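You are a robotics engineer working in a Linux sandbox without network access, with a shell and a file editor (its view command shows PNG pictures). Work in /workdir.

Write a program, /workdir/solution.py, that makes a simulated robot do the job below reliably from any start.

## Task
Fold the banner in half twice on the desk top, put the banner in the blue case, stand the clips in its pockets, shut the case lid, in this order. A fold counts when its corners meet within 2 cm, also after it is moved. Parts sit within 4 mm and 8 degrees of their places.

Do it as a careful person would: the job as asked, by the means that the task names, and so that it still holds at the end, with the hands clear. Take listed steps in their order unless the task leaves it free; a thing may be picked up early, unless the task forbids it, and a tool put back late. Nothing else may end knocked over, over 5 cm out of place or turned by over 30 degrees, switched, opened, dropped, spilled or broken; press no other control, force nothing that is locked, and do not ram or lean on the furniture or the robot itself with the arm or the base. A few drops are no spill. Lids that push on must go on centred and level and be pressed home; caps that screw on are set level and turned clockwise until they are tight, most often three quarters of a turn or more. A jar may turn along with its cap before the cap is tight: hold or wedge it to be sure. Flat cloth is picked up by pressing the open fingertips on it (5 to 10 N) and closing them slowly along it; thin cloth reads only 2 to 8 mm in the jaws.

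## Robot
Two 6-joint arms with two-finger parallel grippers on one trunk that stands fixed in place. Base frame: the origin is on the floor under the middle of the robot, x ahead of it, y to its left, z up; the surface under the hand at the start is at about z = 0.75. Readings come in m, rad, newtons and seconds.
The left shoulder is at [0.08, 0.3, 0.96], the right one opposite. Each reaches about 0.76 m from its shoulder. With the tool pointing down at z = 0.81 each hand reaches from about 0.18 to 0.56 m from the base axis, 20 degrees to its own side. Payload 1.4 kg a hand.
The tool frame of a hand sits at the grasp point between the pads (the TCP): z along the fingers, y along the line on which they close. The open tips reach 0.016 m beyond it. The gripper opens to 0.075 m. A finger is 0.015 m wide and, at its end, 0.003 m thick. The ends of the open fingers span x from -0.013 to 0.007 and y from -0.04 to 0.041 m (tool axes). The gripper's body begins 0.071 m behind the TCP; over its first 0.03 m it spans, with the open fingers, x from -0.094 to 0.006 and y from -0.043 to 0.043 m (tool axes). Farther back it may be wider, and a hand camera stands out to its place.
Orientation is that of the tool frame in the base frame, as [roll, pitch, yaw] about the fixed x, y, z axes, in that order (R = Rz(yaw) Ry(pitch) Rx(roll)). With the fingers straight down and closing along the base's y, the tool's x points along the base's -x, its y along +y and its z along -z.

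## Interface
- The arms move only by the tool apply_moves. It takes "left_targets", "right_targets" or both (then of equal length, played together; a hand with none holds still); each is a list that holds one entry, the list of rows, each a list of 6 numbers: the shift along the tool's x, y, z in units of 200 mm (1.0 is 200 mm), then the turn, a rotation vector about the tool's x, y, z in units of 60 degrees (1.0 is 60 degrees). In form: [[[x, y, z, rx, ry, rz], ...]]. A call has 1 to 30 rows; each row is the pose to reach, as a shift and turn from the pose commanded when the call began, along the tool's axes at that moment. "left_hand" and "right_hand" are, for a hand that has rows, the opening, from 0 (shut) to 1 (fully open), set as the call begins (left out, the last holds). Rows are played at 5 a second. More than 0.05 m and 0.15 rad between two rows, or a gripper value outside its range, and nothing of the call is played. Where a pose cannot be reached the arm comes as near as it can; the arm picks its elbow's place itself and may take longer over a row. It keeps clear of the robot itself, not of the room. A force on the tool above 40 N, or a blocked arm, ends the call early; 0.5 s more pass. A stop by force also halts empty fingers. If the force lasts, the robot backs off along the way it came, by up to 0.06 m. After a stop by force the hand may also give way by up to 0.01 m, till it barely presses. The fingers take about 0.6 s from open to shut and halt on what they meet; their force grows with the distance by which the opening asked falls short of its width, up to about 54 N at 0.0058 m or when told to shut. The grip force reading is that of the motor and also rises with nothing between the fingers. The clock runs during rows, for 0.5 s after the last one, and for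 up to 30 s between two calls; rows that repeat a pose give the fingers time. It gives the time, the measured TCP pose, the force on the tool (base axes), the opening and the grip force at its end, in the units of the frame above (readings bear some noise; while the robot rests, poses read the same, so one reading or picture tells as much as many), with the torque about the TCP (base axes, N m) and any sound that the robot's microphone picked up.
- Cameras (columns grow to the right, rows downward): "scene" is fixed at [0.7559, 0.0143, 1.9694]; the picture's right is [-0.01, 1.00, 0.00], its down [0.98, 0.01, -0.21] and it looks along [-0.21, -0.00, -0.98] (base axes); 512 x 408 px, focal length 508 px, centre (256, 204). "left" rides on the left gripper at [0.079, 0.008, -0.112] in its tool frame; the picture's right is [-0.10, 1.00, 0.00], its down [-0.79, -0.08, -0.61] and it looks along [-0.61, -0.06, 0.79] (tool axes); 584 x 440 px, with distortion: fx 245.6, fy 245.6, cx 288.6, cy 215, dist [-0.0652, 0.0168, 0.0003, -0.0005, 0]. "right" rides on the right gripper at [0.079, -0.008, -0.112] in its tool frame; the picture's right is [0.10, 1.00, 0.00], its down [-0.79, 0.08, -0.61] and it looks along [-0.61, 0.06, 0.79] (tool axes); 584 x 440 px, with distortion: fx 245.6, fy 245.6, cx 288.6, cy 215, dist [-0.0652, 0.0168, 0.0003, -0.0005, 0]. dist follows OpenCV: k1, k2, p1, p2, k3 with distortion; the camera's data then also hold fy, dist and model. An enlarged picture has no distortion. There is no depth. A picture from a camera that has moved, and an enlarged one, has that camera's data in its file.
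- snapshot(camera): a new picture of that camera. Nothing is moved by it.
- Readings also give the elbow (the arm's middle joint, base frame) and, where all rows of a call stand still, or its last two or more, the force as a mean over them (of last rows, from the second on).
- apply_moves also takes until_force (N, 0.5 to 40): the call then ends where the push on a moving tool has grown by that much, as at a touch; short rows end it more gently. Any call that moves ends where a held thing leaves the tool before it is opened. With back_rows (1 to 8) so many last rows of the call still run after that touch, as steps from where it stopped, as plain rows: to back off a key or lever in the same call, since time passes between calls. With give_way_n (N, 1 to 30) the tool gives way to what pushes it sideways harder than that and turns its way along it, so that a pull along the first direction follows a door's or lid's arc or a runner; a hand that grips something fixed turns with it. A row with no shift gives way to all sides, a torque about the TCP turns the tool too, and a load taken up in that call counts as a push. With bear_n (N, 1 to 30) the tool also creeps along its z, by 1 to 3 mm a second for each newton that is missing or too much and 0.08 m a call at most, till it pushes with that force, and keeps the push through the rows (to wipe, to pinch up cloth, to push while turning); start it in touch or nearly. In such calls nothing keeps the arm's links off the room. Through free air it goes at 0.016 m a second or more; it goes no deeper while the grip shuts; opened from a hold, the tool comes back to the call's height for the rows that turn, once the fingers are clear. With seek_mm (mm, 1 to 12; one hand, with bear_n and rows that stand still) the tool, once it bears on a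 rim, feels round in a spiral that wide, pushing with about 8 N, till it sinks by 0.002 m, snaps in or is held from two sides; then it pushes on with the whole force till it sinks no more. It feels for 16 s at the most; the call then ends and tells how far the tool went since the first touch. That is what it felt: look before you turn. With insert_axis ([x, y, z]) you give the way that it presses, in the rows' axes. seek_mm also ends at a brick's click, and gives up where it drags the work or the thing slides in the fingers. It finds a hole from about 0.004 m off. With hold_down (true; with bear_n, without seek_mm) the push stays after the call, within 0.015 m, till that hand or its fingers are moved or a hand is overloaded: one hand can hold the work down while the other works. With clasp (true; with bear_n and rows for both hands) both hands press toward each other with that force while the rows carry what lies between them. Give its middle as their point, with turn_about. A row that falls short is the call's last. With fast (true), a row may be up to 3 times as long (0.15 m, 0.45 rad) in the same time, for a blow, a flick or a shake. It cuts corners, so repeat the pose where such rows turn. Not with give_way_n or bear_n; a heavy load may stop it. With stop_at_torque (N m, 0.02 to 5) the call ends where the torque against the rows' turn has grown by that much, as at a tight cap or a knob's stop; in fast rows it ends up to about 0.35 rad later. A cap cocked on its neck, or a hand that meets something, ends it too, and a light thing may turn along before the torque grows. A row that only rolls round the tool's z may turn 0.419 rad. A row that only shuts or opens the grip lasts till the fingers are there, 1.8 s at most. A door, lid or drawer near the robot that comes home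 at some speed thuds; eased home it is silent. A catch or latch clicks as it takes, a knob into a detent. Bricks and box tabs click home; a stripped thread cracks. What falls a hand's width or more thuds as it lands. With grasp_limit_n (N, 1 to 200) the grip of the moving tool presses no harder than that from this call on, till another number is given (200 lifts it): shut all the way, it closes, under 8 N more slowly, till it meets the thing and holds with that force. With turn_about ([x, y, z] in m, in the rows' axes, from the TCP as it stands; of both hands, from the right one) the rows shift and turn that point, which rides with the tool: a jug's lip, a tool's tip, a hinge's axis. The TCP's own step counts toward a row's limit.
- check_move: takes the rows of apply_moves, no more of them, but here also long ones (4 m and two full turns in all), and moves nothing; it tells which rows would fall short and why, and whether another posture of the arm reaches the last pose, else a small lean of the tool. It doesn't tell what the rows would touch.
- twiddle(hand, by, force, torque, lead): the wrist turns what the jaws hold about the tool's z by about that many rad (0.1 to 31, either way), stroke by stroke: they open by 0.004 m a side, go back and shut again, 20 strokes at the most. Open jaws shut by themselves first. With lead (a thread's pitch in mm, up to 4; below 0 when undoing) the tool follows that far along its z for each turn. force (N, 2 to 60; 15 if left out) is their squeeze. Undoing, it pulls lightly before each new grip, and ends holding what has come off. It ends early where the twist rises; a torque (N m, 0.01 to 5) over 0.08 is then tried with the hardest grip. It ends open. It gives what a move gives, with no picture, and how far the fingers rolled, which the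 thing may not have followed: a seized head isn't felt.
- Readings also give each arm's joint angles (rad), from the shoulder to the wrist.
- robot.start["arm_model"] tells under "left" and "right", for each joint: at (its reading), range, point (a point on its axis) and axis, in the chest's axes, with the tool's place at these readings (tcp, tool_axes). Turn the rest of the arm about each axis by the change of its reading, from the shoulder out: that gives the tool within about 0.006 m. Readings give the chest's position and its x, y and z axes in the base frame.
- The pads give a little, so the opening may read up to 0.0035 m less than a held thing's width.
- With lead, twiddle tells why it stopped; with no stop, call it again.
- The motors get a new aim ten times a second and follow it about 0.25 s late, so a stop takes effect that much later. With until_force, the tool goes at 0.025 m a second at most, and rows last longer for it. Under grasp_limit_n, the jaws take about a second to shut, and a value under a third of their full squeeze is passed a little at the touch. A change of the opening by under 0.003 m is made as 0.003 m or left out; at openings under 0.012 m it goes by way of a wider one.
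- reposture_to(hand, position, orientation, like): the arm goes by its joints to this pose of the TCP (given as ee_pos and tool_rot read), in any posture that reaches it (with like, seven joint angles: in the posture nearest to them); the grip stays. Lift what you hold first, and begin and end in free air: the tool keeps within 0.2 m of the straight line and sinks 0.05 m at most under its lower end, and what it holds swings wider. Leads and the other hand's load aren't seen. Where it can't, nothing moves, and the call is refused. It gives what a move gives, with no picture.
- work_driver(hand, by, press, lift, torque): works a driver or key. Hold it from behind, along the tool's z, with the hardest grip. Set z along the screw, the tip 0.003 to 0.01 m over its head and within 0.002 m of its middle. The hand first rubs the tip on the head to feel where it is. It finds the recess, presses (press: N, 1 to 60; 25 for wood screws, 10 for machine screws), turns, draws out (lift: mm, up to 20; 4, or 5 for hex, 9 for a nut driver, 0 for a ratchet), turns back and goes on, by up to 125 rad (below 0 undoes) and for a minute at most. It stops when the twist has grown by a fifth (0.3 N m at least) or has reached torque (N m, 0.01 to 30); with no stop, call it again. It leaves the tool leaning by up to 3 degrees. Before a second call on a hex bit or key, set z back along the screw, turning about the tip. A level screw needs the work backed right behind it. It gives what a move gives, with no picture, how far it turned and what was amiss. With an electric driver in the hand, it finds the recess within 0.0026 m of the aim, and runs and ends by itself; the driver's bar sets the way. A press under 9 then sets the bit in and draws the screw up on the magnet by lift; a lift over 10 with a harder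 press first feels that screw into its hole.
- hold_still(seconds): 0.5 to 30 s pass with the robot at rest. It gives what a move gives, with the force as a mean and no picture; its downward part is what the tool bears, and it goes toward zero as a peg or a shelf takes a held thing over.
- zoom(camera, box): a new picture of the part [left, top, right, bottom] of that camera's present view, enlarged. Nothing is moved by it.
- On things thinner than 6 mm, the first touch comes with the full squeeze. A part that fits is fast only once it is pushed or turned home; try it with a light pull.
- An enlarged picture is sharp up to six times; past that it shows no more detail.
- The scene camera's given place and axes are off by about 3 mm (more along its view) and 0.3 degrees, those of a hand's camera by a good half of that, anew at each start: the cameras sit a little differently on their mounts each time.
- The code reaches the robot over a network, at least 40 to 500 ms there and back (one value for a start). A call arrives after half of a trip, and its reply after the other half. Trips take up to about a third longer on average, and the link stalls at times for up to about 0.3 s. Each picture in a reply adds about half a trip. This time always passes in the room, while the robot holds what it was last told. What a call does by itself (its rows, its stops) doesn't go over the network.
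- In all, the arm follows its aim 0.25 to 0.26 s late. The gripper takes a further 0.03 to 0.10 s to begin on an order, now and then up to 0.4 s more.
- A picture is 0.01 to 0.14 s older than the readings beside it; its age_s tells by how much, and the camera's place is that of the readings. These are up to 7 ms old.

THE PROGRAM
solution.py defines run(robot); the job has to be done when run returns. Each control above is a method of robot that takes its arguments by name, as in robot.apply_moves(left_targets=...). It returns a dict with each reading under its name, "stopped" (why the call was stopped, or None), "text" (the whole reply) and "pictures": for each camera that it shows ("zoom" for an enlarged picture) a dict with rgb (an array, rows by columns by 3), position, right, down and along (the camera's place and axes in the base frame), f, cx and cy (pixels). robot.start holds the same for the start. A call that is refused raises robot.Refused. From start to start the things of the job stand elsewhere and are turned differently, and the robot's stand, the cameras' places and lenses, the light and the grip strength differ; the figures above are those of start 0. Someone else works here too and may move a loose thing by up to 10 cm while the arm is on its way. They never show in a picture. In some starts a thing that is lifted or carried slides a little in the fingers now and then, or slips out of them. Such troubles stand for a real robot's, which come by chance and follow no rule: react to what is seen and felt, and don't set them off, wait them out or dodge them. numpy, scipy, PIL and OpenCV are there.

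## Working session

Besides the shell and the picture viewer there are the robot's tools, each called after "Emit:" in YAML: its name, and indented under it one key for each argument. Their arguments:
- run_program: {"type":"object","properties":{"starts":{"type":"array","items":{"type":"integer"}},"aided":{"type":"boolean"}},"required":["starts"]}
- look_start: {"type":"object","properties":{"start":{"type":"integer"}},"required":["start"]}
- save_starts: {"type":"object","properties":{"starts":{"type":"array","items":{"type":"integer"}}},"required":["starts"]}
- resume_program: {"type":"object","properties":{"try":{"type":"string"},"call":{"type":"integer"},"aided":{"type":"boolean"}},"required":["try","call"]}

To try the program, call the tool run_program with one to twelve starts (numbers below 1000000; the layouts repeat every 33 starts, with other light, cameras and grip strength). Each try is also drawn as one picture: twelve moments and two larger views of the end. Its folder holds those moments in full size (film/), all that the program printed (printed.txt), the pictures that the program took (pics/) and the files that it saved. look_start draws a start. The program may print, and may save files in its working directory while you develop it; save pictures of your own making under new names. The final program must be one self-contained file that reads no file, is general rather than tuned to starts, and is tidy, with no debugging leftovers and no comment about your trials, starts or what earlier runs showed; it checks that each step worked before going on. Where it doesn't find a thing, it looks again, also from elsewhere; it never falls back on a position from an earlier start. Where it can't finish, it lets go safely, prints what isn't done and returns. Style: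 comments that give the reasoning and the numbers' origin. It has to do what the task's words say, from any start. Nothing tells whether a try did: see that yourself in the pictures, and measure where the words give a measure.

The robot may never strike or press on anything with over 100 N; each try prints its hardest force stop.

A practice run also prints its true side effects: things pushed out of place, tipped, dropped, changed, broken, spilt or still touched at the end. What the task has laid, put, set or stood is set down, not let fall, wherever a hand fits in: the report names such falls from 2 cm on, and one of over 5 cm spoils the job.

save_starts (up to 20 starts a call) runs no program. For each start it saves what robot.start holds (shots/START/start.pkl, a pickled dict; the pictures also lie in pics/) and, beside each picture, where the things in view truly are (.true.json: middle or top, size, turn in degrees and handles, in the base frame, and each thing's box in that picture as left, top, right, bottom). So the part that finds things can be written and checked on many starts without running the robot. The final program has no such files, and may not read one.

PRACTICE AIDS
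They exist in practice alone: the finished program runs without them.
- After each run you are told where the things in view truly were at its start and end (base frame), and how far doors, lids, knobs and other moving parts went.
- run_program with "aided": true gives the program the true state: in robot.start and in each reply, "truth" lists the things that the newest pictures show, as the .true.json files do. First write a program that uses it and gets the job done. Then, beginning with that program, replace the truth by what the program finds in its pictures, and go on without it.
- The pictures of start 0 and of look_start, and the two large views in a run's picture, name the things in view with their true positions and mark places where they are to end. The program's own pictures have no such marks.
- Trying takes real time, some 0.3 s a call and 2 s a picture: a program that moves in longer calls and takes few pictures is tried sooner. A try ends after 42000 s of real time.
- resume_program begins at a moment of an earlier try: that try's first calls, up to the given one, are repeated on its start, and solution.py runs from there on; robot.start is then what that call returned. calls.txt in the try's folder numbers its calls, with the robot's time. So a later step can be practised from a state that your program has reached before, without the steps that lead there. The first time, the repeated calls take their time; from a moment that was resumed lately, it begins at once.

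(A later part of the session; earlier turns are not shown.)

```bash
cd /workdir; cat src/30_bannerview.py src/35_clipview.py src/40_eyes.py
```

```text
# ---------------------------------------------------------------------------------------------
# Seeing the banner
# ---------------------------------------------------------------------------------------------

# Measured on the flat banner: its sides, and the middle of the pale stripe inside each short side.
LONG, SHORT, STRIPE = 0.40, 0.30, 0.03


class Tip:
    """A pointed place of the banner's outline, with the two edges that leave it."""

    def __init__(self, place, edges, index):
        self.place, self.edges, self.index = place, edges, index
        self.inward = unit(edges[0] + edges[1])
        self.angle = float(np.arccos(np.clip(edges[0] @ edges[1], -1, 1)))
        self.stripe = 0.0  # how clearly the stripe lies as it does at a true corner, 0 to 1
        self.long_edge = None


class BannerView:
    """The banner's outline on the desk and the tips of that outline, from one picture."""

    def __init__(self, camera, low, high, height=0.002):
        self.camera = camera
        self.chart = chart = Chart(low, high, height)
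        self.tint = camera.sample(np.where(camera.hidden, 0, purpleness(camera.rgb)), chart.points)
        self.hidden = cv2.dilate(camera.sample(camera.hidden.astype(np.uint8), chart.points, 1), disc(4))
        self.hidden[[0, 1, -2, -1]] = self.hidden[:, [0, 1, -2, -1]] = 1
        ground = cv2.morphologyEx((self.tint > 0.3).astype(np.uint8), cv2.MORPH_OPEN, disc(1))
        # The print is too pale to tell from the floor by itself, but it is never far from the ground colour.
        mask = ground | (cv2.morphologyEx(ground, cv2.MORPH_CLOSE, disc(11)) & (self.tint > 0.06))
        labels, count = ndimage.label(ndimage.binary_fill_holes(cv2.morphologyEx(mask, cv2.MORPH_CLOSE, disc(2))))
        sizes = np.bincount(labels.ravel(), minlength=2)[1:]
        self.mask = labels == 1 + sizes.argmax()
        self.area = sizes.max() * chart.cell**2
        self.found = self.area > 4e-4
        self.tips = []
        if self.found:
            self.middle = chart.points[self.mask][:, :2].mean(0)
            self.line = self._even(chart.outline(self.mask))
            self._find_tips()

    @staticmethod
    def _even(line):
        """The outline smoothed and with one point for each millimetre."""
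        line = ndimage.gaussian_filter1d(line, 1.5, axis=0, mode="wrap")
        line = np.vstack([line, line[:1]])
        run = np.append(0, np.cumsum(np.linalg.norm(np.diff(line, axis=0), axis=1)))
        steps = np.arange(0, run[-1], 0.001)
        return np.column_stack([np.interp(steps, run, line[:, k]) for k in (0, 1)])

    def _find_tips(self):
        line = self.line
        ahead, behind = np.roll(line, -18, 0) - line, np.roll(line, 18, 0) - line
        opening = (np.arctan2(behind[:, 1], behind[:, 0]) - np.arctan2(ahead[:, 1], ahead[:, 0])) % (2 * np.pi)
        sharpest = (opening == ndimage.minimum_filter1d(opening, 31, mode="wrap")) & (opening < np.radians(140))
        for index in np.flatnonzero(sharpest & (self.chart.read(self.hidden, line) == 0)):
            sides = [line[(index + sign * np.arange(5, 26)) % len(line)] for sign in (1, -1)]
            edges = [unit(side[10:].mean(0) - side[:10].mean(0)) for side in sides]
            tip = Tip(line[index], edges, index)
            if np.radians(55) < tip.angle < np.radians(125):
                along = np.linalg.solve(np.array([edges[0], -edges[1]]).T, sides[1].mean(0) - sides[0].mean(0))
                meeting = sides[0].mean(0) + along[0] * edges[0]
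                if norm(meeting - tip.place) < 0.007:
                    tip.place = meeting
                    self._find_stripe(tip)
            self.tips.append(tip)

    def printed(self, corners):
        """The share of the banner within a convex figure that is pale print."""
        figure = np.zeros(self.mask.shape, np.uint8)
        fill_hull(figure, ((np.array(corners) - self.chart.low) / self.chart.cell)[:, ::-1])
        inside = (figure & cv2.erode(self.mask.astype(np.uint8), disc(4))) > 0
        return ((self.tint < 0.35) & inside).sum() / max(inside.sum(), 1)

    def _find_stripe(self, tip):
        """A true corner, unlike a fold, has the stripe beside one edge, ending on the other."""
        sideways = np.linspace(0.006, 0.022, 5)[:, None]
        depths = np.arange(0.005, 0.056, 0.001)
        for long_edge, short_edge in (tip.edges, tip.edges[::-1]):
            patch = tip.place + sideways[..., None] * short_edge + depths[None, :, None] * long_edge
            inside = self.chart.read(self.mask.astype(np.float32), patch) > 0.5
            pale = ((self.chart.read(self.tint, patch) < 0.4) & inside).mean(0)
            dark = ((self.chart.read(self.tint, patch) > 0.4) & inside).mean(0)
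            for middle in np.arange(STRIPE - 0.009, STRIPE + 0.005, 0.001):
                off = depths - middle
                score = min(pale[abs(off) < 0.0015].mean(), dark[off < -0.008].mean(),
                            dark[(off > 0.008) & (off < 0.016)].mean())
                if score > tip.stripe:
                    tip.stripe, tip.long_edge = score, long_edge
# ---------------------------------------------------------------------------------------------
# Seeing the clips
# ---------------------------------------------------------------------------------------------


class Clip:
    """Where a clip stands on the desk; its yaw is that of its length, and counts up to half a turn."""

    def __init__(self, x, y, yaw, foot=0.0):
        self.place, self.yaw, self.foot = np.array([x, y]), yaw, foot

    def solid(self):
        return CLIP.placed(at(self.place, self.foot), yawed(self.yaw))

    def corners(self):
        half = np.array([*CLIP_HALF, CLIP_HEIGHT])
        return at(self.place, self.foot) + box_corners(half * [-1, -1, 0], half) @ yawed(self.yaw).T


def orange_patches(camera):
    """The orange patches that are about as large as a clip on the desk would show there, as (place, mask)."""
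    orange = ((orangeness(camera.rgb) > 0.5) & ~camera.hidden).astype(np.uint8)
    count, labels, stats, middles = cv2.connectedComponentsWithStats(cv2.morphologyEx(orange, cv2.MORPH_CLOSE, disc(1)))
    patches = []
    for label in range(1, count):
        place = camera.on_plane(middles[label][None], CLIP_HEIGHT / 2)[0]
        expected = cv2.contourArea(cv2.convexHull(camera.pixels(Clip(*place, 0).corners()).astype(np.float32)))
        if 0.3 * expected < stats[label, cv2.CC_STAT_AREA] < 2.5 * expected:
            patches.append((place, labels == label))
    return patches


def fit_clip(camera, place, mask, foot_doubt=0.001):
    """The clip that shows as this patch, and the share of its outline that was found."""
    def overlap(yaw):
        drawn = np.zeros(mask.shape, np.uint8)
        fill_hull(drawn, camera.pixels(Clip(*place, yaw).corners()))
        return (mask & (drawn > 0)).sum() / (mask | (drawn > 0)).sum()

    yaw = max(np.arange(0, np.pi, np.pi / 12), key=overlap)
    size = np.sqrt(mask.sum())
    numbers, _, found = fit_edges(lambda v: (Clip(*v).solid(), camera), [*place, yaw, 0], [0.01, 0.01, 0.3, foot_doubt],
                                  orangeness(camera.rgb), (max(3, size / 6), max(3, size / 12), 3), camera.hidden)
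    return Clip(*numbers), found
# ---------------------------------------------------------------------------------------------
# Looking
# ---------------------------------------------------------------------------------------------

# Drawn back and aside, the hands hide least of the desk from the scene camera.
PARKED = {hand: (np.array([0.16, 0.5 * SIDE[hand], 1.0]), tool(0.9 * SIDE[hand])) for hand in HANDS}


class Eyes:
    """Takes pictures with the cameras' true places, and keeps track of the case."""

    def __init__(self, robot, arms):
        self.robot, self.arms = robot, arms
        self.overview = Camera(robot.start["pictures"]["scene"])
        self.scene_error = np.zeros(6)
        self.mount_error = {hand: np.zeros(6) for hand in HANDS}
        self.case = self.first_case = None

    def scene(self, points=None):
        """A picture of the scene camera, enlarged to just hold the given points."""
        if points is None:
            camera = Camera(self.robot.snapshot(camera="scene")["pictures"]["scene"])
        else:
            pixels, size = self.overview.pixels(points), np.array(self.overview.rgb.shape[1::-1])
            low = np.clip(np.floor(pixels.min(0)) - 3, 0, size - 20)
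            high = np.clip(np.ceil(pixels.max(0)) + 4, low + 20, size)
            camera = Camera(self.robot.zoom(camera="scene", box=[int(v) for v in (*low, *high)])["pictures"]["zoom"])
        camera = camera.moved(self.scene_error, self.overview.position)
        camera.hidden = self._behind_arms(camera, HANDS)
        return camera

    def from_hand(self, hand):
        arms = self.arms
        camera = Camera(self.robot.snapshot(camera=hand)["pictures"][hand])
        (read_at, read_axes), (point, axes) = arms.reading(hand), arms.pose(hand)
        camera = camera.moved(np.append(point - read_at, turn_between(read_axes, axes)), read_at)
        camera = camera.moved((self.mount_error[hand].reshape(2, 3) @ axes.T).ravel(), point)
        # The outline of fingers and gripper, traced in a picture and taken back into the tool's axes.
        mask = np.zeros(camera.rgb.shape[:2], np.uint8)
        finger = np.array([[0.007, 0, 0.017], [0.007, 0.004, 0.017], [-0.005, 0.016, -0.015], [-0.028, 0.06, -0.038],
                           [-0.045, 0.05, -0.055], [-0.045, 0, -0.04]]) + [0, arms.gap(hand) / 2, 0]
        body = np.array([[x, y, z] for x, z in ((-0.03, -0.038), (-0.06, -0.13)) for y in (-0.075, 0.075)])
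        for part in (finger, finger * [1, -1, 1], body):
            fill_hull(mask, camera.pixels(point + part @ axes.T))
        camera.hidden = cv2.dilate(mask, disc(3)) > 0
        return camera

    def _behind_arms(self, camera, hands):
        """The pixels that the arms may hide, from generous boxes round their links."""
        mask = np.zeros(camera.rgb.shape[:2], np.uint8)
        cube = box_corners([-1] * 3, [1] * 3)
        for hand in hands:
            point, axes = self.arms.pose(hand)
            chain = [np.append(ARM_ROOT[hand], SHOULDER_Z), np.array(self.arms.state[hand + "_elbow"]),
                     point - axes @ (WRIST_TO_TCP + [0, 0, WRIST_LINK]), point - axes @ (WRIST_TO_TCP - [0, 0, 0.05])]
            for start, end, girth in zip(chain, chain[1:], (0.04, 0.04, 0.05)):
                fill_hull(mask, camera.pixels(np.vstack([start + girth * cube, end + girth * cube])))
            half = self.arms.gap(hand) / 2
            fingers = np.vstack([box_corners([-0.013, -half - 0.004, 0], [0.007, half + 0.004, TIP]),
                                 box_corners([-0.085, -0.06, -0.11], [0.006, 0.06, -0.06])])
            for part in (fingers, box_corners([0, -0.03, -0.16], [0.105, 0.03, -0.09])):
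                fill_hull(mask, camera.pixels(point + part @ axes.T))
        return mask > 0

    def find_case(self):
        """Look for the case all over the desk, and fit it in an enlarged picture. The hands should be parked."""
        camera = self.scene()
        colour = blueness(camera.rgb)
        chart = Chart([0.1, -0.9], [0.8, 0.5], FRAME_TOP, 0.005)
        seen = camera.sample(np.where(camera.hidden, 0, colour - 0.5).astype(np.float32), chart.points)
        # From above it is a blue square with a grey frame round four pockets, and bare desk before and beside it.
        offsets = np.stack(np.meshgrid(*[np.arange(-0.22, 0.221, 0.005)] * 2, indexing="ij"), -1)
        yaws, scores = np.radians(np.arange(-36, 37, 6)), []
        for yaw in yaws:
            x, y = np.moveaxis(offsets @ yawed(yaw)[:2, :2], -1, 0)
            out = np.maximum(abs(x), abs(y)) - CASE_HALF
            pocket = (abs(x - POCKET_X) < POCKET_HALF[0]) & (np.abs(y[..., None] - POCKET_YS).min(-1) < POCKET_HALF[1])
            pattern = np.select([(out > 0.02) & (out < 0.05) & (x < 0), out > 0, pocket, x < DIVIDER_X[0]], [-1, 0, 2, -2], 1)
            scores.append(cv2.filter2D(seen, -1, pattern.astype(np.float32), borderType=cv2.BORDER_CONSTANT))
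        score, yaw = np.max(scores, 0), yaws[np.argmax(scores, 0)]
        peaks = np.argwhere(score == ndimage.maximum_filter(score, 9))
        peaks = sorted(map(tuple, peaks), key=lambda peak: -score[peak])[:6]
        # Other blue things look much the same at this coarse scale; the edges tell them apart.
        fits = [self._fit_case(camera, [*chart.points[peak][:2], yaw[peak]], (8, 5, 3)) for peak in peaks]
        guess = max(fits, key=lambda fit: fit[2])[0]
        camera = self.scene(Case(*guess).point(box_corners([-0.16, -0.16, 0], [0.2, 0.16, 0.1])))
        numbers, _, found = self._fit_case(camera, guess, (12, 6, 3))
        log('case', numbers.round(4), round(found, 2), [round(f[2], 2) for f in fits])
        if found > 0.5:
            self.case = Case(*numbers)
            self.first_case = self.first_case or self.case
        return found > 0.5

    @staticmethod
    def _fit_case(camera, guess, reaches):
        return fit_edges(lambda v: (Case(*v).solid(), camera), guess, [0.03, 0.03, 0.2], blueness(camera.rgb), reaches, camera.hidden)

    def register(self, camera, pivot, spread, reaches):
        """How a camera has to be shifted and turned to see the case where it stands."""
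        solid = self.case.solid()
        return fit_edges(lambda change: (solid, camera.moved(change, pivot)), np.zeros(6), spread,
                         blueness(camera.rgb), reaches, camera.hidden)

    def desk(self, low, high):
        """An enlarged picture of a part of the desk, in which the lid with its purple label and orange tab is masked."""
        camera = self.scene(box_corners(at(low, 0), at(high, 0.03)))
        mask = camera.hidden.astype(np.uint8)
        for length, half in ((LID_LENGTH, CASE_HALF), (TAB_END + 0.015, TAB_HALF + 0.015)):
            corners = product((0, length), (-half, half), (-0.005, 0.005))
            fill_hull(mask, camera.pixels([self.case.on_lid(*corner) for corner in corners]))
        camera.hidden = mask > 0
        return camera

    def banner(self):
        """The banner as it lies on the desk to the left of the case."""
        low, high = self.first_case.place + [-0.21, 0.1], self.first_case.place + [0.36, 0.76]
        return BannerView(self.desk(low, high), low, high)

    def clips(self):
        """The clips that stand on the desk to the left of the case."""
        camera = self.desk(self.first_case.place + [-0.22, 0.13], self.first_case.place + [0.45, 1.0])
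        fits = [fit_clip(camera, *patch) for patch in orange_patches(camera)]
        log('clips', [(c.place.round(3), round(np.degrees(c.yaw)), round(f, 2)) for c, f in fits])
        return [clip for clip, found in fits if found > 0.3]
```

```bash
cd /workdir; cat src/45_calibration.py src/48_crew.py src/50_cloth.py src/55_spread.py
```

```text
# ---------------------------------------------------------------------------------------------
# Calibration: the hands lie several degrees from where they read, almost wholly through zero errors
# of the joints. A few looks at the case from each hand tell these, and the cameras' own errors.
# ---------------------------------------------------------------------------------------------

# Places of the TCP in the case's frame and the spots looked at: near ones first, all well above banner and clips.
VIEWPOINTS = {
    "right": [([-0.11, 0.0, 0.16], [-0.03, 0.0, 0.0]), ([-0.03, -0.12, 0.14], [-0.02, 0.0, 0.0]),
              ([-0.08, 0.27, 0.16], [-0.02, 0.0, 0.0])],
    "left": [([-0.12, 0.22, 0.17], [-0.02, 0.0, 0.0]), ([0.03, 0.3, 0.17], [0.0, 0.0, 0.0]),
             ([-0.12, 0.46, 0.2], [0.0, 0.0, 0.0])],
}


def looking_pose(hand, point, target):
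    """A pose at the point whose camera has the target in the half of its picture that the fingers leave free."""
    way = target - point - UP * 0.11
    yaw = bearing(way)
    out = outward(hand, point)
    yaw = out + np.clip(wrap(yaw - out), -1.6, 1.6)
    tilt = max(0.0, np.arctan2(norm(way[:2]) + 0.08, -way[2]) - 0.35)
    return within_reach(hand, (point, tool(yaw, min(tilt, 0.8))))


class Calibration:
    """A linear least-squares estimate of the case's place, the scene camera's error and each arm's errors."""

    def __init__(self, eyes):
        self.eyes, self.case = eyes, eyes.case
        mount = [0.0017] * 3 + [0.003] * 3
        spread = np.concatenate([[0.03, 0.03, 0.05], [0.003] * 3 + [0.005] * 3, [0.035] * 6, mount, [0.035] * 6, mount])
        self.normal, self.pull = np.diag(spread**-2.0), np.zeros(len(spread))
        self.slots = {"scene": slice(3, 9), "left": slice(9, 21), "right": slice(21, 33)}
        self.errors = np.zeros(len(spread))

    def add(self, name, effect, pivot, change, covariance):
        """Take in that a camera, as now corrected, still needed this change to fit the case."""
        rows = np.zeros((6, len(self.errors)))
        rows[:, self.slots[name]] = effect
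        rows[:2, :2] = -np.eye(2)
        rows[:, 2] = -np.array([*across(pivot[:2] - self.case.place), 0, 0, 0, 1])
        weighted = rows.T @ np.linalg.inv(covariance)
        self.normal += weighted @ rows
        self.pull += weighted @ (change + rows @ self.errors)
        self.errors = np.linalg.solve(self.normal, self.pull)
        eyes = self.eyes
        eyes.case = Case(*self.case.place + self.errors[:2], self.case.yaw + self.errors[2])
        eyes.scene_error = self.errors[self.slots["scene"]]
        for hand in HANDS:
            zero_error, eyes.mount_error[hand] = self.errors[self.slots[hand]].reshape(2, 6)
            eyes.arms.set_zero_error(hand, zero_error)

    def add_scene(self):
        eyes = self.eyes
        camera = eyes.scene(eyes.case.point(box_corners([-0.15, -0.15, 0], [0.2, 0.15, 0.1])))
        change, covariance, found = eyes.register(camera, camera.position, [0.02] * 6, (6, 3))
        log('cal scene', (change[:3]*1000).round(1), np.degrees(change[3:]).round(2), round(found, 2))
        if found > 0.4:
            self.add("scene", np.eye(6), camera.position, change, covariance)

    def add_view(self, hand, first):
        """Returns whether the case was made out."""
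        eyes, arms = self.eyes, self.eyes.arms
        camera, (point, axes) = eyes.from_hand(hand), arms.pose(hand)
        # Before the first view is in, the picture may be thirty pixels off: several guesses are followed up.
        guesses = [np.zeros(6)]
        if first:
            guesses += [np.append(np.zeros(3), 0.06 * sign * axis) for axis in camera.axes.T for sign in (1, -1)]
        for guess in guesses:
            change, covariance, found = eyes.register(camera.moved(guess, point), point, [0.015] * 3 + [0.08] * 3,
                                                      (24, 14, 8, 4, 3) if first else (10, 6, 4, 3))
            log('cal', hand, (change[:3]*1000).round(1), np.degrees(change[3:]+guess[3:]).round(2), round(found, 2))
            if found > 0.6:
                effect = jacobian(hand, arms.joints(hand))
                # Backlash, largest in the first joint, makes each posture a little different.
                play = effect @ np.diag(np.array([0.006, 0.003, 0.003, 0.003, 0.003, 0.003])**2) @ effect.T
                self.add(hand, np.hstack([effect, np.kron(np.eye(2), axes)]), point, change + guess, covariance + play)
                return True
        return False


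def calibrate(eyes):
    arms = eyes.arms
    calibration = Calibration(eyes)
    calibration.add_scene()
    for hand in ("right", "left"):
        seen = 0
        for place, target in VIEWPOINTS[hand]:
            arms.go(hand, looking_pose(hand, eyes.case.point(place), eyes.case.point(target)), gap=0.0, speed=0.4, wait=1)
            seen += calibration.add_view(hand, seen == 0)
        arms.go(hand, PARKED[hand], speed=0.4)
# ---------------------------------------------------------------------------------------------
# Getting about
# ---------------------------------------------------------------------------------------------

TRAVEL_HEIGHT = 0.14  # of the TCP, clear of the case's walls, the clips and the crumpled banner


def raised(pose, by):
    return pose[0] + UP * by, pose[1]


class Crew:
    """Arms and eyes together: what every step of the job builds on."""

    def __init__(self, arms, eyes):
        self.arms, self.eyes = arms, eyes

    @property
    def case(self):
        return self.eyes.case

    @property
    def edge(self):
        """The desk's near edge, which the case stands a little way behind."""
        return self.eyes.first_case.place[0] - 0.175

    def route(self, hand, goal, height):
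        """Rows to a goal: up, round and down, drawn back toward the robot as far as the open lid requires."""
        start = self.arms.aim[hand]

        def aloft(pose, back):
            point = np.append(pose[0][:2], max(pose[0][2], DESK_Z + height))
            if back == 0:
                return within_reach(hand, (point, pose[1]))
            point[0] = max(point[0] - back, min(point[0], 0.28))
            return upright(hand, point, yaw_of(pose[1]))

        def leg(a, b, speed, between=blend):
            count = int(np.ceil(stride(a, b) / (ROW_TIME * speed) - 0.01))
            return [within_reach(hand, between(a, b, step / count)) for step in range(1, count + 1)]

        best, most = None, -np.inf
        enough = min(0.035, *(self.case.clearance(hand, pose, walls=False) - 0.003 for pose in (start, goal)))
        for back in (0, 0.06, 0.12, 0.2, 0.3):
            corners = [start, aloft(start, 0), aloft(start, back), aloft(goal, back), aloft(goal, 0), goal]
            # The arm trails its rows and so cuts corners, which matters most on the way up and down.
            rows = leg(*corners[0:2], 0.22) + leg(*corners[1:3], 0.3)
            rows += leg(*corners[2:4], 0.42, lambda a, b, share: swung(hand, a, b, share))
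            rows += leg(*corners[3:5], 0.3) + leg(*corners[4:6], 0.18) + [goal]
            room = min(self.case.clearance(hand, pose, walls=False) for pose in rows)
            if room > most:
                best, most = rows, room
            if room >= enough:
                break
        if most < 0.015: log('TIGHT ROUTE', hand, round(most, 3), round(enough, 3))
        return best

    def travel(self, goals, gaps=None, height=TRAVEL_HEIGHT, wait=0):
        rows = {hand: self.route(hand, goal, height) for hand, goal in goals.items()}
        return self.arms.play_all(rows, gaps, wait)

    def park(self, hands=HANDS):
        away = {hand: PARKED[hand] for hand in hands if stride(self.arms.aim[hand], PARKED[hand]) > 0.01}
        if away:
            self.travel(away)
# ---------------------------------------------------------------------------------------------
# Handling cloth
# ---------------------------------------------------------------------------------------------

PINCH_OPENING = 0.05
PINCH_DEPTH = 0.017  # the arm gives about 0.4 N for each millimetre, so this presses with some 7 N


class Pinch:
    """A way for a hand to pinch the cloth at a place, and its cost: infinite where it cannot be done."""

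    def __init__(self, case, hand, place, closing, slack=0.5, opening=PINCH_OPENING):
        self.hand, self.place, self.opening = hand, np.array(place), opening
        self.cost, self.axes = np.inf, POINTING_DOWN
        out = outward(hand, place)
        # Tilted only about the line on which they close, both fingertips are equally low.
        for off, flip, tilt in product(np.radians(np.arange(-90, 90, 10)), (0, np.pi), np.arange(0, 0.62, 0.1)):
            yaw = out + wrap(closing + np.pi / 2 + off + flip - out)
            cost = abs(off) / slack + tilt / 0.4 + 0.2 * abs(yaw - out)
            if cost < self.cost and abs(yaw - out) < 1.85:
                axes = tool(yaw, tilt)
                poses = [(at(place, rise) - TIP * axes[:, 2], axes) for rise in (-0.015, 0.05)]
                if min(joint_room(hand, *pose) for pose in poses) > 0.1 and min(case.clearance(hand, pose) for pose in poses) > 0.012:
                    self.cost, self.axes = cost, axes

    def pose(self, rise, shift=(0, 0)):
        """The pose with the fingertips this far above the place."""
        return at(self.place + shift, rise) - TIP * self.axes[:, 2], self.axes


class ClothHands(Crew):
    """The moves that spreading, folding and stowing have in common."""

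    yaws = {"left": None, "right": None}
    over_edge = False

    def holds(self, hand):
        """Shut on nothing the jaws read 0; a single layer reads about 0.8 mm."""
        return self.arms.gap(hand) > 0.0004

    def pinch(self, pinches, hover=0.04):
        """Press the open fingertips on the cloth, close them slowly, and lift a little."""
        arms = self.arms
        self.travel({p.hand: p.pose(hover) for p in pinches}, {p.hand: p.opening for p in pinches})
        arms.follow({p.hand: [p.pose(0.012)] for p in pinches}, 0.1, wait=1)
        # Going on the same way, the joints keep the same lag, so what is off here can be taken out on the way down.
        shifts = {p.hand: (p.pose(0.012)[0] - arms.pose(p.hand)[0])[:2] for p in pinches}
        arms.follow({p.hand: [p.pose(-PINCH_DEPTH, shifts[p.hand])] for p in pinches}, 0.06)
        before={p.hand:mm(arms.pose(p.hand)[0]-p.pose(0)[0]) for p in pinches}; self.spy('press',[p.hand for p in pinches])
        shut = {p.hand: 0.0 for p in pinches}
        arms.grip(shut, grasp_limit_n=30)
        after={p.hand:mm(arms.pose(p.hand)[0]-p.pose(0)[0]) for p in pinches}
        arms.follow({p.hand: [p.pose(0.03)] for p in pinches}, 0.15)
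        for p in pinches: log('pinch',p.hand[0],mm(p.place),'yaw',round(np.degrees(yaw_of(p.axes))),before[p.hand],after[p.hand],arms.gap(p.hand))
        self.spy('up',[p.hand for p in pinches])
        return all(self.holds(p.hand) for p in pinches)

    def spy(self,tag,hands): pass

    def let_go(self, hands=HANDS):
        arms = self.arms
        arms.grip(dict.fromkeys(hands, 0.035))
        self.park(hands)

    def abreast(self, x, middle, span, height):
        """Poses for both hands side by side."""
        return {hand: upright(hand, at((x, middle + SIDE[hand] * span / 2), height), self.yaws[hand]) for hand in HANDS}

    def carry(self, stations, speed=0.2):
        """Both hands through a list of abreast() poses. Returns whether both still hold."""
        self.arms.follow({hand: [station[hand] for station in stations] for hand in HANDS}, speed)
        return all(map(self.holds, HANDS))

    def span(self):
        return norm(self.arms.pose("left")[0] - self.arms.pose("right")[0])

    def middle_for(self, span):
        """Where the hands' middle must be for the right one to stay clear of case and lid, even at the far end."""
        for aside in np.arange(0.08, 0.16, 0.01):
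            middle = self.case.place[1] + CASE_HALF + aside + span / 2
            if self.case.clearance("right", self.abreast(self.edge + 0.3, middle, span, 0.03)["right"]) > 0.015:
                break
        return middle

    def hang(self, expected):
        """Lift what both hands hold off the desk and draw it taut. Returns the span, or None if a hand lost it."""
        arms, x, height = self.arms, self.hang_x, 0.34
        slant = bearing(arms.aim["left"][0] - arms.aim["right"][0]) - np.pi / 2
        self.yaws = {hand: yaw_of(arms.aim[hand][1]) - slant for hand in HANDS}
        middle, span = self.middle_for(expected), min(self.span() - 0.01, expected - 0.04)
        lifted = {hand: upright(hand, at(np.array([min(arms.aim[hand][0][0], self.edge + 0.18), arms.aim[hand][0][1]]), 0.22),
                                yaw_of(arms.aim[hand][1])) for hand in HANDS}
        if not self.carry([lifted, self.abreast(x, middle, span, height)], 0.25):
            return None
        while span < 0.52:
            span += 0.025
            if not self.carry([self.abreast(x, middle, span, height)], 0.1):
                return None
            if self.span() < span - 0.016:
                break
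        taut = self.span()
        log('taut',mm(taut),mm(span)); hung(self,'hang')
        self.shake({hand: arms.aim[hand] for hand in HANDS}, {hand: np.array([0.05, -0.015 * SIDE[hand], -0.03]) for hand in HANDS})
        hung(self,'shaken'); self.eyes.from_hand('left')
        return taut

    def shake(self, poses, swing):
        rows = {hand: [within_reach(hand, (point + swing[hand] * share, axes)) for share in (1, 1, 0, 0, 1, 1, 0, 0, 1, 0)]
                for hand, (point, axes) in poses.items()}
        self.arms.play_all(rows, wait=6)

    @property
    def hang_x(self):
        return self.edge - 0.045 if self.over_edge else self.edge + 0.005

    def lay(self, span, depth, last=0.015):
        """Draw the hanging banner out over the desk, away from the robot; depth is how far it hangs."""
        x, middle, far = self.hang_x, self.middle_for(span), self.edge + 0.3
        stations = [(x, depth + 0.035), (x + 0.11, depth - 0.03)]
        if self.over_edge:
            stations = [(x, depth - 0.05), (x + 0.14, depth - 0.07)]
        stations += [(far - 0.04, max(0.07, last + 0.02)), (far, last)]
        return self.carry([self.abreast(out, middle, span - 0.005, height + TIP) for out, height in stations], 0.17)


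class Spreader(ClothHands):
    """Opens the heap out: by a corner, then by the diagonal, then by a long edge."""

    def look(self):
        self.park()
        view = self.eyes.banner(); ban(self.eyes.robot.last); save_view(view)
        return view

    def pinch_at(self, hand, tip, inset=0.029):
        """A blunt tip is gathered from its point inward; a narrow one is simply taken between the fingers."""
        if tip.angle < np.radians(50):
            return Pinch(self.case, hand, tip.place + 0.013 * tip.inward, bearing(tip.inward) + np.pi / 2, 0.6, 0.036)
        return Pinch(self.case, hand, tip.place + inset * tip.inward, bearing(tip.inward), slack=1.0)

    def take_diagonal(self, view):
        """Hung by a corner, the banner's lowest point is the opposite one: lay that down and take it too."""
        arms = self.arms
        choices = [(self.pinch_at("left", tip), tip) for tip in view.tips]
        pinch, tip = min(choices, key=lambda c: 0.3 * c[0].cost + c[1].angle - 5 * norm(c[1].place - view.middle))
        if pinch.cost == np.inf or not self.pinch([pinch]):
            return False
        x, y = self.edge + 0.12, max(self.case.place[1] + 0.22, -0.15)
        path = [(pinch.place, 0.3), ((x, y), 0.53), ((x, y + 0.1), 0.44), ((x, y + 0.3), 0.28), ((x, y + 0.44), 0.2)]
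        path = [upright("left", at(*station)) for station in path]
        arms.go("left", *path[:2], speed=0.3, wait=2); hung(self,'single')
        self.shake({"left": path[1]}, {"left": np.array([0.0, 0.05, -0.06])}); hung(self,'shaken')
        arms.go("left", *path[2:], speed=0.3)
        if not self.holds("left"):
            return False
        view = self.eyes.banner(); save_view(view)
        if not view.tips:
            return False
        tail = max(view.tips, key=lambda tip: norm(tip.place - arms.aim["left"][0][:2]))
        log('tail', mm(tail.place), mm(norm(at(tail.place, 0) - arms.pose("left")[0]))); ban(self.eyes.robot.last)
        pinch = self.pinch_at("right", tail)
        return pinch.cost < np.inf and self.pinch([pinch])

    def top_long_edge(self, view):
        """Laid by its diagonal the banner is two triangles, one on the other. Find the long edge of the upper one.

        Only the front is printed, so the upper triangle is the one whose apex looks like the part where both overlap.
        """
        if len(view.tips) < 3:
            return None
        right, left = (choose(view.tips, key=lambda tip: tip.place[1]) for choose in (min, max))
        along = unit(left.place - right.place)
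        toward, middle = across(along), (left.place + right.place) / 2
        front_on_top = view.printed([middle - 0.14 * along + 0.03 * toward, middle + 0.14 * along + 0.03 * toward,
                                     middle + 0.14 * toward]) > 0.04
        best, most = None, -np.inf
        for apex in view.tips:
            height, offset = (apex.place - middle) @ toward, (apex.place - middle) @ along
            if height > 0.1:
                near, far = (left, right) if offset > 0 else (right, left)
                short = unit(near.place - apex.place)
                inward = across(short) * np.sign(across(short) @ (far.place - apex.place))
                front = view.printed([apex.place + a * short + b * inward for a, b in ((0.01, 0.012), (0.09, 0.012), (0.09, 0.05), (0.01, 0.05))]) > 0.06
                worth = 1.0 * (front == front_on_top) + 5 * height - abs(apex.angle - np.pi / 2)
                if worth > most:
                    best, most = ((apex, far) if offset > 0 else (far, apex)), worth
        return best

    def near_long_edge(self, view):
        """Two square tips as far apart as the banner is long, with a nearly straight outline between them."""
        best, most = None, -np.inf
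        for left, right in permutations(view.tips, 2):
            way = left.place - right.place
            # Counterclockwise, the outline runs from left to right along the near side.
            between = np.take(view.line, np.arange(left.index, left.index + (right.index - left.index) % len(view.line)), 0, mode="wrap")
            if way[1] > 0.6 * norm(way) and 0.36 < norm(way) < LONG + 0.02 and len(between) < 440:
                worth = -abs(norm(way) - LONG) / 0.02 - (abs(left.angle - np.pi / 2) + abs(right.angle - np.pi / 2)) / 0.4
                log('edge', left.place.round(3), right.place.round(3), round(norm(way), 3), len(between), round(worth, 2))
                if worth > most:
                    best, most = (left, right), worth
        return best if most > -3 else None

    def take(self, tips):
        pinches = [self.pinch_at(hand, tip) for hand, tip in zip(HANDS, tips)]
        return max(pinch.cost for pinch in pinches) < np.inf and self.pinch(pinches)

    def hang_and_lay(self, expected, depth):
        span = self.hang(expected)
        return span is not None and self.lay(span, depth)

    def spread(self, rounds=5):
        """Returns the left and right end of a long edge that lies clean, once there is one."""
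        by_diagonal = False
        for _ in range(rounds):
            view = self.look()
            tips = None if by_diagonal else self.near_long_edge(view)
            if tips and view.area > 0.6 * LONG * SHORT and all(abs(tip.angle - np.pi / 2) < 0.35 for tip in tips):
                return tips
            tips = self.top_long_edge(view) if by_diagonal else tips
            log('ROUND', 'edge' if tips else 'diagonal', by_diagonal)
            if tips:
                by_diagonal = False
                self.take(tips) and self.hang_and_lay(0.35, 0.265)
            else:
                by_diagonal = self.take_diagonal(view) and self.hang_and_lay(0.44, 0.235)
            self.let_go()
        self.look()
```

```bash
cd /workdir; cat src/70_clips.py src/80_lid.py dev/dbg.py
```

```text
# ---------------------------------------------------------------------------------------------
# The clips
# ---------------------------------------------------------------------------------------------

CLIP_GRIP_HEIGHT = 0.016  # of the fingertips over the clip's foot: they stay above the pockets' frame
CLIP_HOVER = 0.045  # from here the hand camera sees all of the clip past the fingers


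class Hold:
    """A way for a hand to hold a clip, and its cost: infinite where it cannot be done."""

    def __init__(self, hand, clip, room, exact=False):
        """room tells how free a pose is. An exact hold is upright and across the clip, as the pockets need it."""
        self.hand, self.clip, self.cost = hand, clip, np.inf
        out = outward(hand, clip.place)
        quarters, offs, tilts = ((0, 2), [0], [0]) if exact else (range(4), (0, -0.25, 0.25, -0.5, 0.5), np.arange(0, 0.91, 0.1))
        for quarter, off, tilt in product(quarters, offs, tilts):
            yaw = out + wrap(clip.yaw + quarter * np.pi / 2 + off - out)
            cost = 1.2 * (quarter % 2) + 4 * abs(off) + 2 * tilt + 0.3 * abs(yaw - out)
            if cost < self.cost and abs(yaw - out) < 1.85:
                width = 2 * (CLIP_HALF[0] * abs(np.sin(yaw - clip.yaw)) + CLIP_HALF[1] * abs(np.cos(yaw - clip.yaw)))
                trial = copy(self)
                trial.yaw, trial.tilt, trial.opening, trial.twist = yaw, tilt, width + 0.018, quarter * np.pi / 2
                pose = trial.pose(clip.place, yaw)
                if joint_room(hand, *pose) > 0.05:
                    trial.cost = cost + 200 * max(0.0, 0.008 - room(pose, trial.opening))
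                    if trial.cost < self.cost:
                        vars(self).update(vars(trial))

    def pose(self, place, yaw, rise=0.0):
        """The hand's pose when the held clip stands at a place. Tilted fingers reach a little past its middle."""
        axes = tool(yaw, self.tilt)
        height = CLIP_GRIP_HEIGHT - 0.004 * (self.tilt > 0)
        tips = at(place + (0.003 * (self.tilt == 0) * -1 + 0.006 * self.tilt) * heading(yaw), height + rise)
        return tips - TIP * axes[:, 2], axes


class ClipHands(Crew):
    """Picks clips up, moves them about the desk and stands them in the pockets."""

    def __init__(self, arms, eyes):
        super().__init__(arms, eyes)
        self.obstacles = np.zeros((0, 2))  # outline points of what else lies on the desk

    def room(self, hand):
        def measure(pose, opening):
            point, axes = pose
            fingers = np.array([point + axes @ [x, side * (opening / 2 + 0.006), 0] for side in (-1, 1) for x in (-0.008, 0.003)])
            gaps = np.linalg.norm(fingers[:, None, :2] - self.obstacles, axis=-1) - 0.007
            return min(gaps.min(initial=1), self.case.clearance(hand, pose))
        return measure

    def sight(self, hand, place):
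        """The clip nearest to a place as the hand's camera shows it, or None."""
        camera = self.eyes.from_hand(hand)
        patches = [patch for patch in orange_patches(camera) if norm(patch[0] - place) < 0.15]
        if not patches:
            return None
        clip, found = fit_clip(camera, *min(patches, key=lambda patch: norm(patch[0] - place)), foot_doubt=0.005)
        log('sight', hand[0], ((clip.place - place) * 1000).round(), round(np.degrees(clip.yaw)), 'foot', round(clip.foot * 1000, 1), round(found, 2))
        return clip if found > 0.6 else None

    def pick(self, hand, clip, exact=False):
        """Returns the hold, or None if the clip wasn't got."""
        arms = self.arms
        for _ in range(3):
            hold = Hold(hand, clip, self.room(hand), exact)
            if hold.cost == np.inf:
                return None
            hover = hold.pose(clip.place, hold.yaw, CLIP_HOVER)
            self.travel({hand: within_reach(hand, hover)}, {hand: hold.opening}, wait=1)
            seen = self.sight(hand, clip.place)
            if seen is None:
                return None
            turned, moved, clip = wrap(seen.yaw - clip.yaw, np.pi), norm(seen.place - clip.place), seen
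            if moved < 0.02 and abs(turned) < 0.25:
                break
        else:
            return None
        hold.yaw += turned
        hold.clip = clip
        arms.go(hand, hold.pose(clip.place, hold.yaw, clip.foot + 0.025), speed=0.1, wait=1)
        shift = (arms.aim[hand][0] - arms.pose(hand)[0])[:2]
        arms.go(hand, hold.pose(clip.place + shift, hold.yaw, clip.foot), speed=0.06)
        log('pick', hand[0], clip.place.round(3), 'yaw', round(np.degrees(hold.yaw)), 'tilt', round(hold.tilt, 1), 'twist', round(hold.twist, 1), 'off', ((arms.pose(hand)[0] - hold.pose(clip.place, hold.yaw, clip.foot)[0]) * 1000).round(1))
        arms.grip({hand: 0.0}, grasp_limit_n=30)
        hold.high = arms.pose(hand)[0][2] - hold.pose(clip.place, hold.yaw, clip.foot)[0][2]
        log('gap', arms.gap(hand))
        if 0.019 < arms.gap(hand) < 0.05:
            return hold
        arms.grip({hand: hold.opening})
        return None

    def put(self, hold, place, yaw):
        """Stand the held clip on the desk, with the hand at the given yaw. Returns whether it came along."""
        arms, hand = self.arms, hold.hand
        self.travel({hand: within_reach(hand, hold.pose(place, yaw, 0.02))}, height=0.09)
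        if arms.gap(hand) < 0.015:
            return False
        arms.go(hand, hold.pose(place, yaw, hold.high - 0.003), speed=0.05)
        log('put', hand[0], place.round(3), 'off', ((arms.pose(hand)[0] - hold.pose(place, yaw, hold.high)[0]) * 1000).round(1), arms.state[hand + '_force'])
        arms.grip({hand: hold.opening})
        arms.go(hand, within_reach(hand, hold.pose(place, yaw, 0.04)), speed=0.12)
        return True

    def clear_lane(self, outline):
        """Move the clips that stand where the banner has to be spread to the bare desk farther left."""
        side = self.eyes.first_case.place[1]
        moved = False
        for _ in range(6):
            self.park()
            clips = self.eyes.clips()
            inside = [clip for clip in clips if clip.place[0] < self.edge + 0.38 and clip.place[1] < side + 0.72]
            if not inside:
                break
            clip = max(inside, key=lambda clip: clip.place[1])
            others = [other for other in clips if other is not clip]
            self.obstacles = np.vstack([outline] + [other.corners()[:, :2] for other in others])
            hold = self.pick("left", clip)
            if hold:
                spots = [np.array([self.edge + x, side + y]) for y in (0.79, 0.87) for x in np.arange(0.06, 0.34, 0.02)]
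                free = [spot for spot in spots if all(norm(spot - other.place) > 0.075 for other in others)]
                spot = min(free, key=lambda spot: norm(spot - [self.edge + 0.1, side + 0.6]))
                self.put(hold, spot, outward("left", spot))
                moved = True
        return moved

    def hand_over(self, hold):
        """Stand the clip that the left hand holds where the right can take it upright."""
        best, least = None, np.inf
        spots = product(np.arange(0.05, 0.3, 0.02), np.arange(0.21, 0.6, 0.02))
        for place in (np.array([self.edge + x, self.case.place[1] + y]) for x, y in spots):
            cost = max(norm(place - ARM_ROOT["right"]) - 0.42, 0) * 20 + norm(place - ARM_ROOT["left"])
            if cost < least and np.linalg.norm(self.obstacles - place, axis=1).min(initial=1) > 0.07:
                # Its length is to point toward the right arm, as far as the left hand's yaw allows.
                out = outward("left", place)
                yaw = out + np.clip(wrap(outward("right", place) + hold.twist - out, np.pi), -1.3 + hold.tilt, 1.3 - hold.tilt)
                if joint_room("left", *hold.pose(place, yaw)) > 0.12:
                    best, least = (place, yaw), cost
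        return Clip(*best[0], best[1] - hold.twist) if self.put(hold, *best) else None

    def aim_at_pocket(self, pocket, yaw, seat):
        """Look with the right hand. Returns the clip's seat in it and the pose that stands the clip in the pocket.

        The seat is the shift of the clip's foot from the TCP and its turn, in the tool's axes. Case and clip are
        measured in the same picture, so the errors of arm and camera drop out.
        """
        arms, eyes = self.arms, self.eyes
        camera, (point, axes) = eyes.from_hand("right"), arms.pose("right")
        colour, gripper = orangeness(camera.rgb), camera.hidden
        camera.hidden = gripper | (cv2.dilate((colour > 0.5).astype(np.uint8), disc(4)) > 0)
        change, _, found = eyes.register(camera, point, [0.006] * 3 + [0.02] * 3, (14, 8, 4, 3))
        # The hand truly is elsewhere by that change, so to the hand the case seems off the other way.
        back = turn(-change[3:])
        shift = point - back @ (point + change[:3])
        screen = self.case.solid().placed(shift, back).as_screen()
        seat, _, held = fit_edges(lambda v: (CLIP.placed(point + axes @ v[:3], axes @ turn(v[3:]) @ POINTING_DOWN) + screen, camera),
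                                  seat, [0.003, 0.001, 0.003, 0.01, 0.03, 0.01], colour, (10, 5, 3), gripper)
        foot = shift + back @ self.case.point([POCKET_X, pocket, CASE_FLOOR])
        goal = back @ tool(yaw) @ turn(-seat[3:])
        log('aim seat', (seat[:3] * 1000).round(1), np.degrees(seat[3:]).round(1), round(held, 2), 'case', (change[:3] * 1000).round(1), np.degrees(change[3:]).round(1), round(found, 2),
            'off', ((point + axes @ seat[:3] - foot) * 1000).round(1), np.degrees(turn_between(goal, axes)).round(1))
        return seat, (foot - goal @ seat[:3], goal)

    def insert(self, pocket):
        arms = self.arms
        place = self.case.point([POCKET_X, pocket, 0])
        out = outward("right", place)
        yaw = out + wrap(self.case.yaw + np.pi / 2 - out, np.pi)
        seat = np.array([-0.003, 0, TIP + CLIP_GRIP_HEIGHT, 0, 0, 0])
        self.travel({"right": (at(place, seat[2] + 0.055), tool(yaw))}, height=0.11, wait=1)
        for rise in (0.025, 0.014):
            seat, goal = self.aim_at_pocket(pocket, yaw, seat)
            arms.go("right", raised(goal, rise), speed=0.06, wait=1)
            arms.settle(["right"])
        seat, goal = self.aim_at_pocket(pocket, yaw, seat)
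        arms.go("right", raised(goal, 0.011), speed=0.03)
        arms.settle(["right"])
        arms.go("right", raised(goal, -0.005), speed=0.03, wait=1)
        seat, goal = self.aim_at_pocket(pocket, yaw, seat)
        high = arms.pose("right")[0][2] - goal[0][2]
        log('high', round(high * 1000, 1), arms.state['right_force'])
        if high > 0.004:
            stopped = arms.play({"right": [arms.aim["right"]] * 3}, bear_n=8, seek_mm=5)
            log('seek', arms.state['text'][-400:].replace('\n', ' '))
            arms.take_reading_as_aim("right")
            seat, goal = self.aim_at_pocket(pocket, yaw, seat)
        arms.grip({"right": 0.031})
        arms.go("right", raised(arms.aim["right"], 0.06), speed=0.1)
# ---------------------------------------------------------------------------------------------
# The lid
# ---------------------------------------------------------------------------------------------

TAB_GRIP = 0.27  # from the hinge to the middle of the tab


class LidHand(Crew):
    """Takes the tab by its sides, so that it can pivot between the pads, and eases the lid down."""

    def on_tab(self, angle, back=0.0):
        """The right hand's pose with the ends of its pads on the tab, drawn back along the fingers by so much."""
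        tab = Case(*self.case.place, self.case.yaw, angle).on_lid(TAB_GRIP)
        for tilt in np.arange(0.7 * min(angle, 1.0), 1.5, 0.02):
            axes = tool(self.case.yaw, tilt)
            pose = tab - (0.007 + back) * axes[:, 2], axes
            if joint_room("right", tab - 0.007 * axes[:, 2], axes) > 0.12:
                break
        return pose

    def lower(self):
        arms = self.arms
        self.travel({"right": self.on_tab(self.case.lid, 0.07)}, {"right": FULL_GAP}, wait=1)
        self.eyes.from_hand("right")
        arms.go("right", self.on_tab(self.case.lid), speed=0.08, wait=1)
        arms.settle(["right"], 0.002, 2)
        self.eyes.from_hand("right")
        arms.grip({"right": 0.0}, grasp_limit_n=12)
        show(arms, 'tab', ['right'])
        for part in np.array_split(np.linspace(self.case.lid, 0.06, 19)[1:], 3):
            arms.go("right", *[self.on_tab(angle) for angle in part], speed=0.13)
            show(arms, 'arc', ['right'])
            self.eyes.from_hand("right"); log([(t['name'], t.get('now'), t.get('centre')) for t in self.eyes.robot.last.get('truth', []) if 'case' in t['name']])
        arms.grip({"right": FULL_GAP})
        arms.go("right", raised(arms.aim["right"], 0.05), speed=0.12)

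    def press(self):
        arms = self.arms
        spot, axes = self.case.point([-CASE_HALF + 0.015, 0, HINGE[2] + 0.002 + TIP]), tool(self.case.yaw)
        arms.go("right", (spot + UP * 0.035, axes), gap=0.0, speed=0.1, wait=2, grasp_limit_n=200)
        for depth in np.arange(-0.01, 0.08, 0.01):
            stopped = arms.go("right", (spot - UP * depth, axes), speed=0.03)
            log('lid press', round(depth, 3), ((arms.pose("right")[0] - spot) * 1000).round(1), arms.state['right_force'], arms.state['text'][-150:].replace('\n', ' ') if 'ound' in arms.state['text'] else '', [k for k in arms.state if 'sound' in k])
            if stopped or 'click' in arms.state['text']:
                break
        arms.go("right", (spot + UP * 0.05, axes), speed=0.1)
import time as _time, pickle as _pickle
_T0=_time.time()
_A=[None]
def log(*x):
    t=_A[0].state['time'] if _A[0] else 0
    with open('log.txt','a') as f: print(f"[{t}|{_time.time()-_T0:.0f}]",*x,file=f)
def thing(r,name): return [t for t in r.get('truth',[]) if t['name']==name]
def show(a,tag,hands=HANDS):
    _A[0]=a
    for h in hands:
        p,R=a.pose(h)
        log(tag,h[0],p.round(3),'err',np.round((p-a.aim[h][0])*1000).astype(int),np.round(np.degrees(turn_between(a.aim[h][1],R))).astype(int),'F',a.state[h+'_force'],'gap',a.gap(h),(a.state['stopped'] or '')[:90])
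def mm(v): return str(np.round(np.asarray(v)*1000).astype(int).tolist()).replace(' ','')
def corners(r):
    t=thing(r,'banner')
    return np.array(t[0]['own_corners']) if t else None
def ban(r,tag=''):
    t=thing(r,'banner')
    if t:
        C=np.array(t[0]['own_corners'])
        log('  ban',tag,mm(C-[0,0,.75]),t[0].get('lies_open'),mm(t[0]['top_z']-.75),mm([norm(C[i]-C[(i+1)%4]) for i in range(4)])); return C
def hung(s,tag):
    s.eyes.robot.snapshot(camera='scene'); C=corners(s.eyes.robot.last)
    if C is not None: log('  ',tag,'corners-left',mm((C-s.arms.pose('left')[0])/10))
def proj0(c,p):
    d=np.array(p)-c['position']; z=d@c['along']
    return np.array([c['cx']+c['f']*(d@c['right'])/z,c['cy']+c['f']*(d@c['down'])/z])
def zoom_at(robot,c,p,half):
    u=proj0(c,p); r=half*c['f']/((np.array(p)-c['position'])@c['along'])
    box=[max(0,int(u[0]-r)),max(0,int(u[1]-r)),min(512,int(u[0]+r)),min(408,int(u[1]+r))]
    return robot.zoom(camera='scene',box=box)
def lean(hand,p,yaw=None,tmin=0.0,room=0.2):
    o=outward(hand,p)
    for t in np.arange(tmin,1.5,0.05):
        R=tool(o if yaw is None else yaw,t,o)
        if joint_room(hand,np.array(p),R)>room: return np.array(p),R
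    log('unreachable',hand,p); return np.array(p),tool(o if yaw is None else yaw,0.6,o)
class Spy:
    "keeps the truth of the last picture"
    def __init__(s,r): s.r=r; s.start=r.start; s.last=r.start; s.Refused=r.Refused; s.n=0
    def __getattr__(s,k):
        f=getattr(s.r,k)
        def g(*a,**kw):
            out=f(*a,**kw); s.n+=1
            s.t=out.get('time',getattr(s,'t',0))
            if out.get('pictures'): s.last=out
            if out.get('stopped'): log('STOP',k,out['stopped'][:160])
            return out
        return g
def run(robot):
    import traceback
    try: main(Spy(robot))
    except Exception: log(traceback.format_exc()[-900:])
_N=[0]
def save_view(v,label=''):
    im=np.ascontiguousarray(v.camera.sample(v.camera.rgb,v.chart.points)[...,::-1])
    px=lambda p:tuple(int(round(x)) for x in ((p-v.chart.low)/v.chart.cell)[::-1])
    if v.found:
        for p in v.line[::3]: cv2.circle(im,px(p),0,(0,255,0),-1)
        for t in v.tips:
            col=(0,0,255) if t.stripe>0.6 else (0,255,255)
            for e in t.edges: cv2.line(im,px(t.place),px(t.place+e*(0.05 if e is t.long_edge and t.stripe>.6 else 0.02)),col,2)
            cv2.putText(im,f'{np.degrees(t.angle):.0f}',px(t.place-0.016*t.inward),0,0.6,col,2)
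    cv2.putText(im,label+f' A={v.area:.3f}',(3,im.shape[0]-8),0,0.7,(255,255,255),2)
    _N[0]+=1; cv2.imwrite(f'view{_N[0]:02d}.jpg',im)
CK={}
def checkpoint(tag,a,e,extra=None):
    A={k:v for k,v in vars(a).items() if k!='robot'}; A['state']={k:v for k,v in a.state.items() if k not in('pictures','truth')}
    E={k:v for k,v in vars(e).items() if k not in('robot','arms','overview','case','first_case')}
    ov=dict(vars(e.overview)); ov['rgb']=e.overview.rgb.shape
    _pickle.dump(dict(n=a.robot.n,A=A,E=E,ov=ov,case=vars(e.case),first=vars(e.first_case),extra=extra,t=a.robot.t),open(f'ck_{tag}.pkl','wb'))
    log('checkpoint',tag,a.robot.n)
def restore(robot):
    import base64
    cks=[_pickle.loads(base64.b64decode(v)) for v in CK.values()]
    c=min(cks,key=lambda c:abs(c['t']-robot.start['time'])); log('restored',c['n'],c['t'],robot.start['time'])
    def mk(cls,d): o=cls.__new__(cls); vars(o).update(d); return o
    a=mk(Arms,c['A']); a.robot=robot; e=mk(Eyes,c['E']); e.robot,e.arms=robot,a
    e.overview=mk(Camera,c['ov']); e.overview.rgb=np.zeros(c['ov']['rgb'],np.uint8); e.case=mk(Case,c['case']); e.first_case=mk(Case,c['first'])
    robot.n=c['n']; _A[0]=a; robot.extra=c['extra']
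    return a,e
def begin(robot):
    if CK and robot.start.get('time',1)>0: return restore(robot)
    a=Arms(robot); _A[0]=a; e=Eyes(robot,a)
    a.follow({k:[(a.aim[k][0]+[0,0,0.04],a.aim[k][1]),PARKED[k]] for k in HANDS},speed=0.4)
    e.find_case(); calibrate(e); checkpoint('cal',a,e)
    return a,e
def start_no():
    import os,re
    return os.getcwd()
def which(robot):
    "layout number from the truth"
    b=thing(robot.start,'banner')[0]['own_corners'][0]
    return min(LAYOUTS,key=lambda k:norm(np.array(LAYOUTS[k])-b))
def tclips(robot): log('  true',[(t['centre'],t['yaw'],t['tilt']) for t in robot.last.get('truth',[]) if 'clip' in t['name'] or t['name']=='blue case'])
LAYOUTS={0: [0.41, 0.13, 0.774], 1: [0.371, 0.095, 0.752], 2: [0.264, 0.204, 0.766], 3: [0.355, 0.111, 0.76], 4: [0.384, 0.037, 0.776], 5: [0.43, -0.028, 0.779], 6: [0.461, 0.215, 0.751], 7: [0.455, 0.172, 0.764], 8: [0.339, 0.218, 0.768], 9: [0.455, 0.103, 0.768], 10: [0.451, 0.269, 0.766], 11: [0.374, 0.198, 0.764], 12: [0.416, 0.285, 0.763], 13: [0.463, 0.358, 0.768], 14: [0.434, 0.213, 0.751], 15: [0.409, 0.361, 0.765], 16: [0.43, -0.039, 0.76], 17: [0.359, 0.042, 0.765], 18: [0.434, 0.183, 0.754], 19: [0.412, 0.157, 0.77], 20: [0.351, 0.272, 0.754], 21: [0.394, 0.184, 0.766], 22: [0.449, 0.252, 0.764], 23: [0.359, 0.181, 0.765], 24: [0.354, 0.311, 0.776], 25: [0.341, 0.253, 0.765], 26: [0.44, 0.336, 0.768], 27: [0.438, 0.376, 0.759], 28: [0.355, 0.179, 0.762], 29: [0.404, -0.034, 0.76], 30: [0.4, 0.203, 0.773], 31: [0.424, 0.162, 0.751], 32: [0.388, 0.235, 0.758]}
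```

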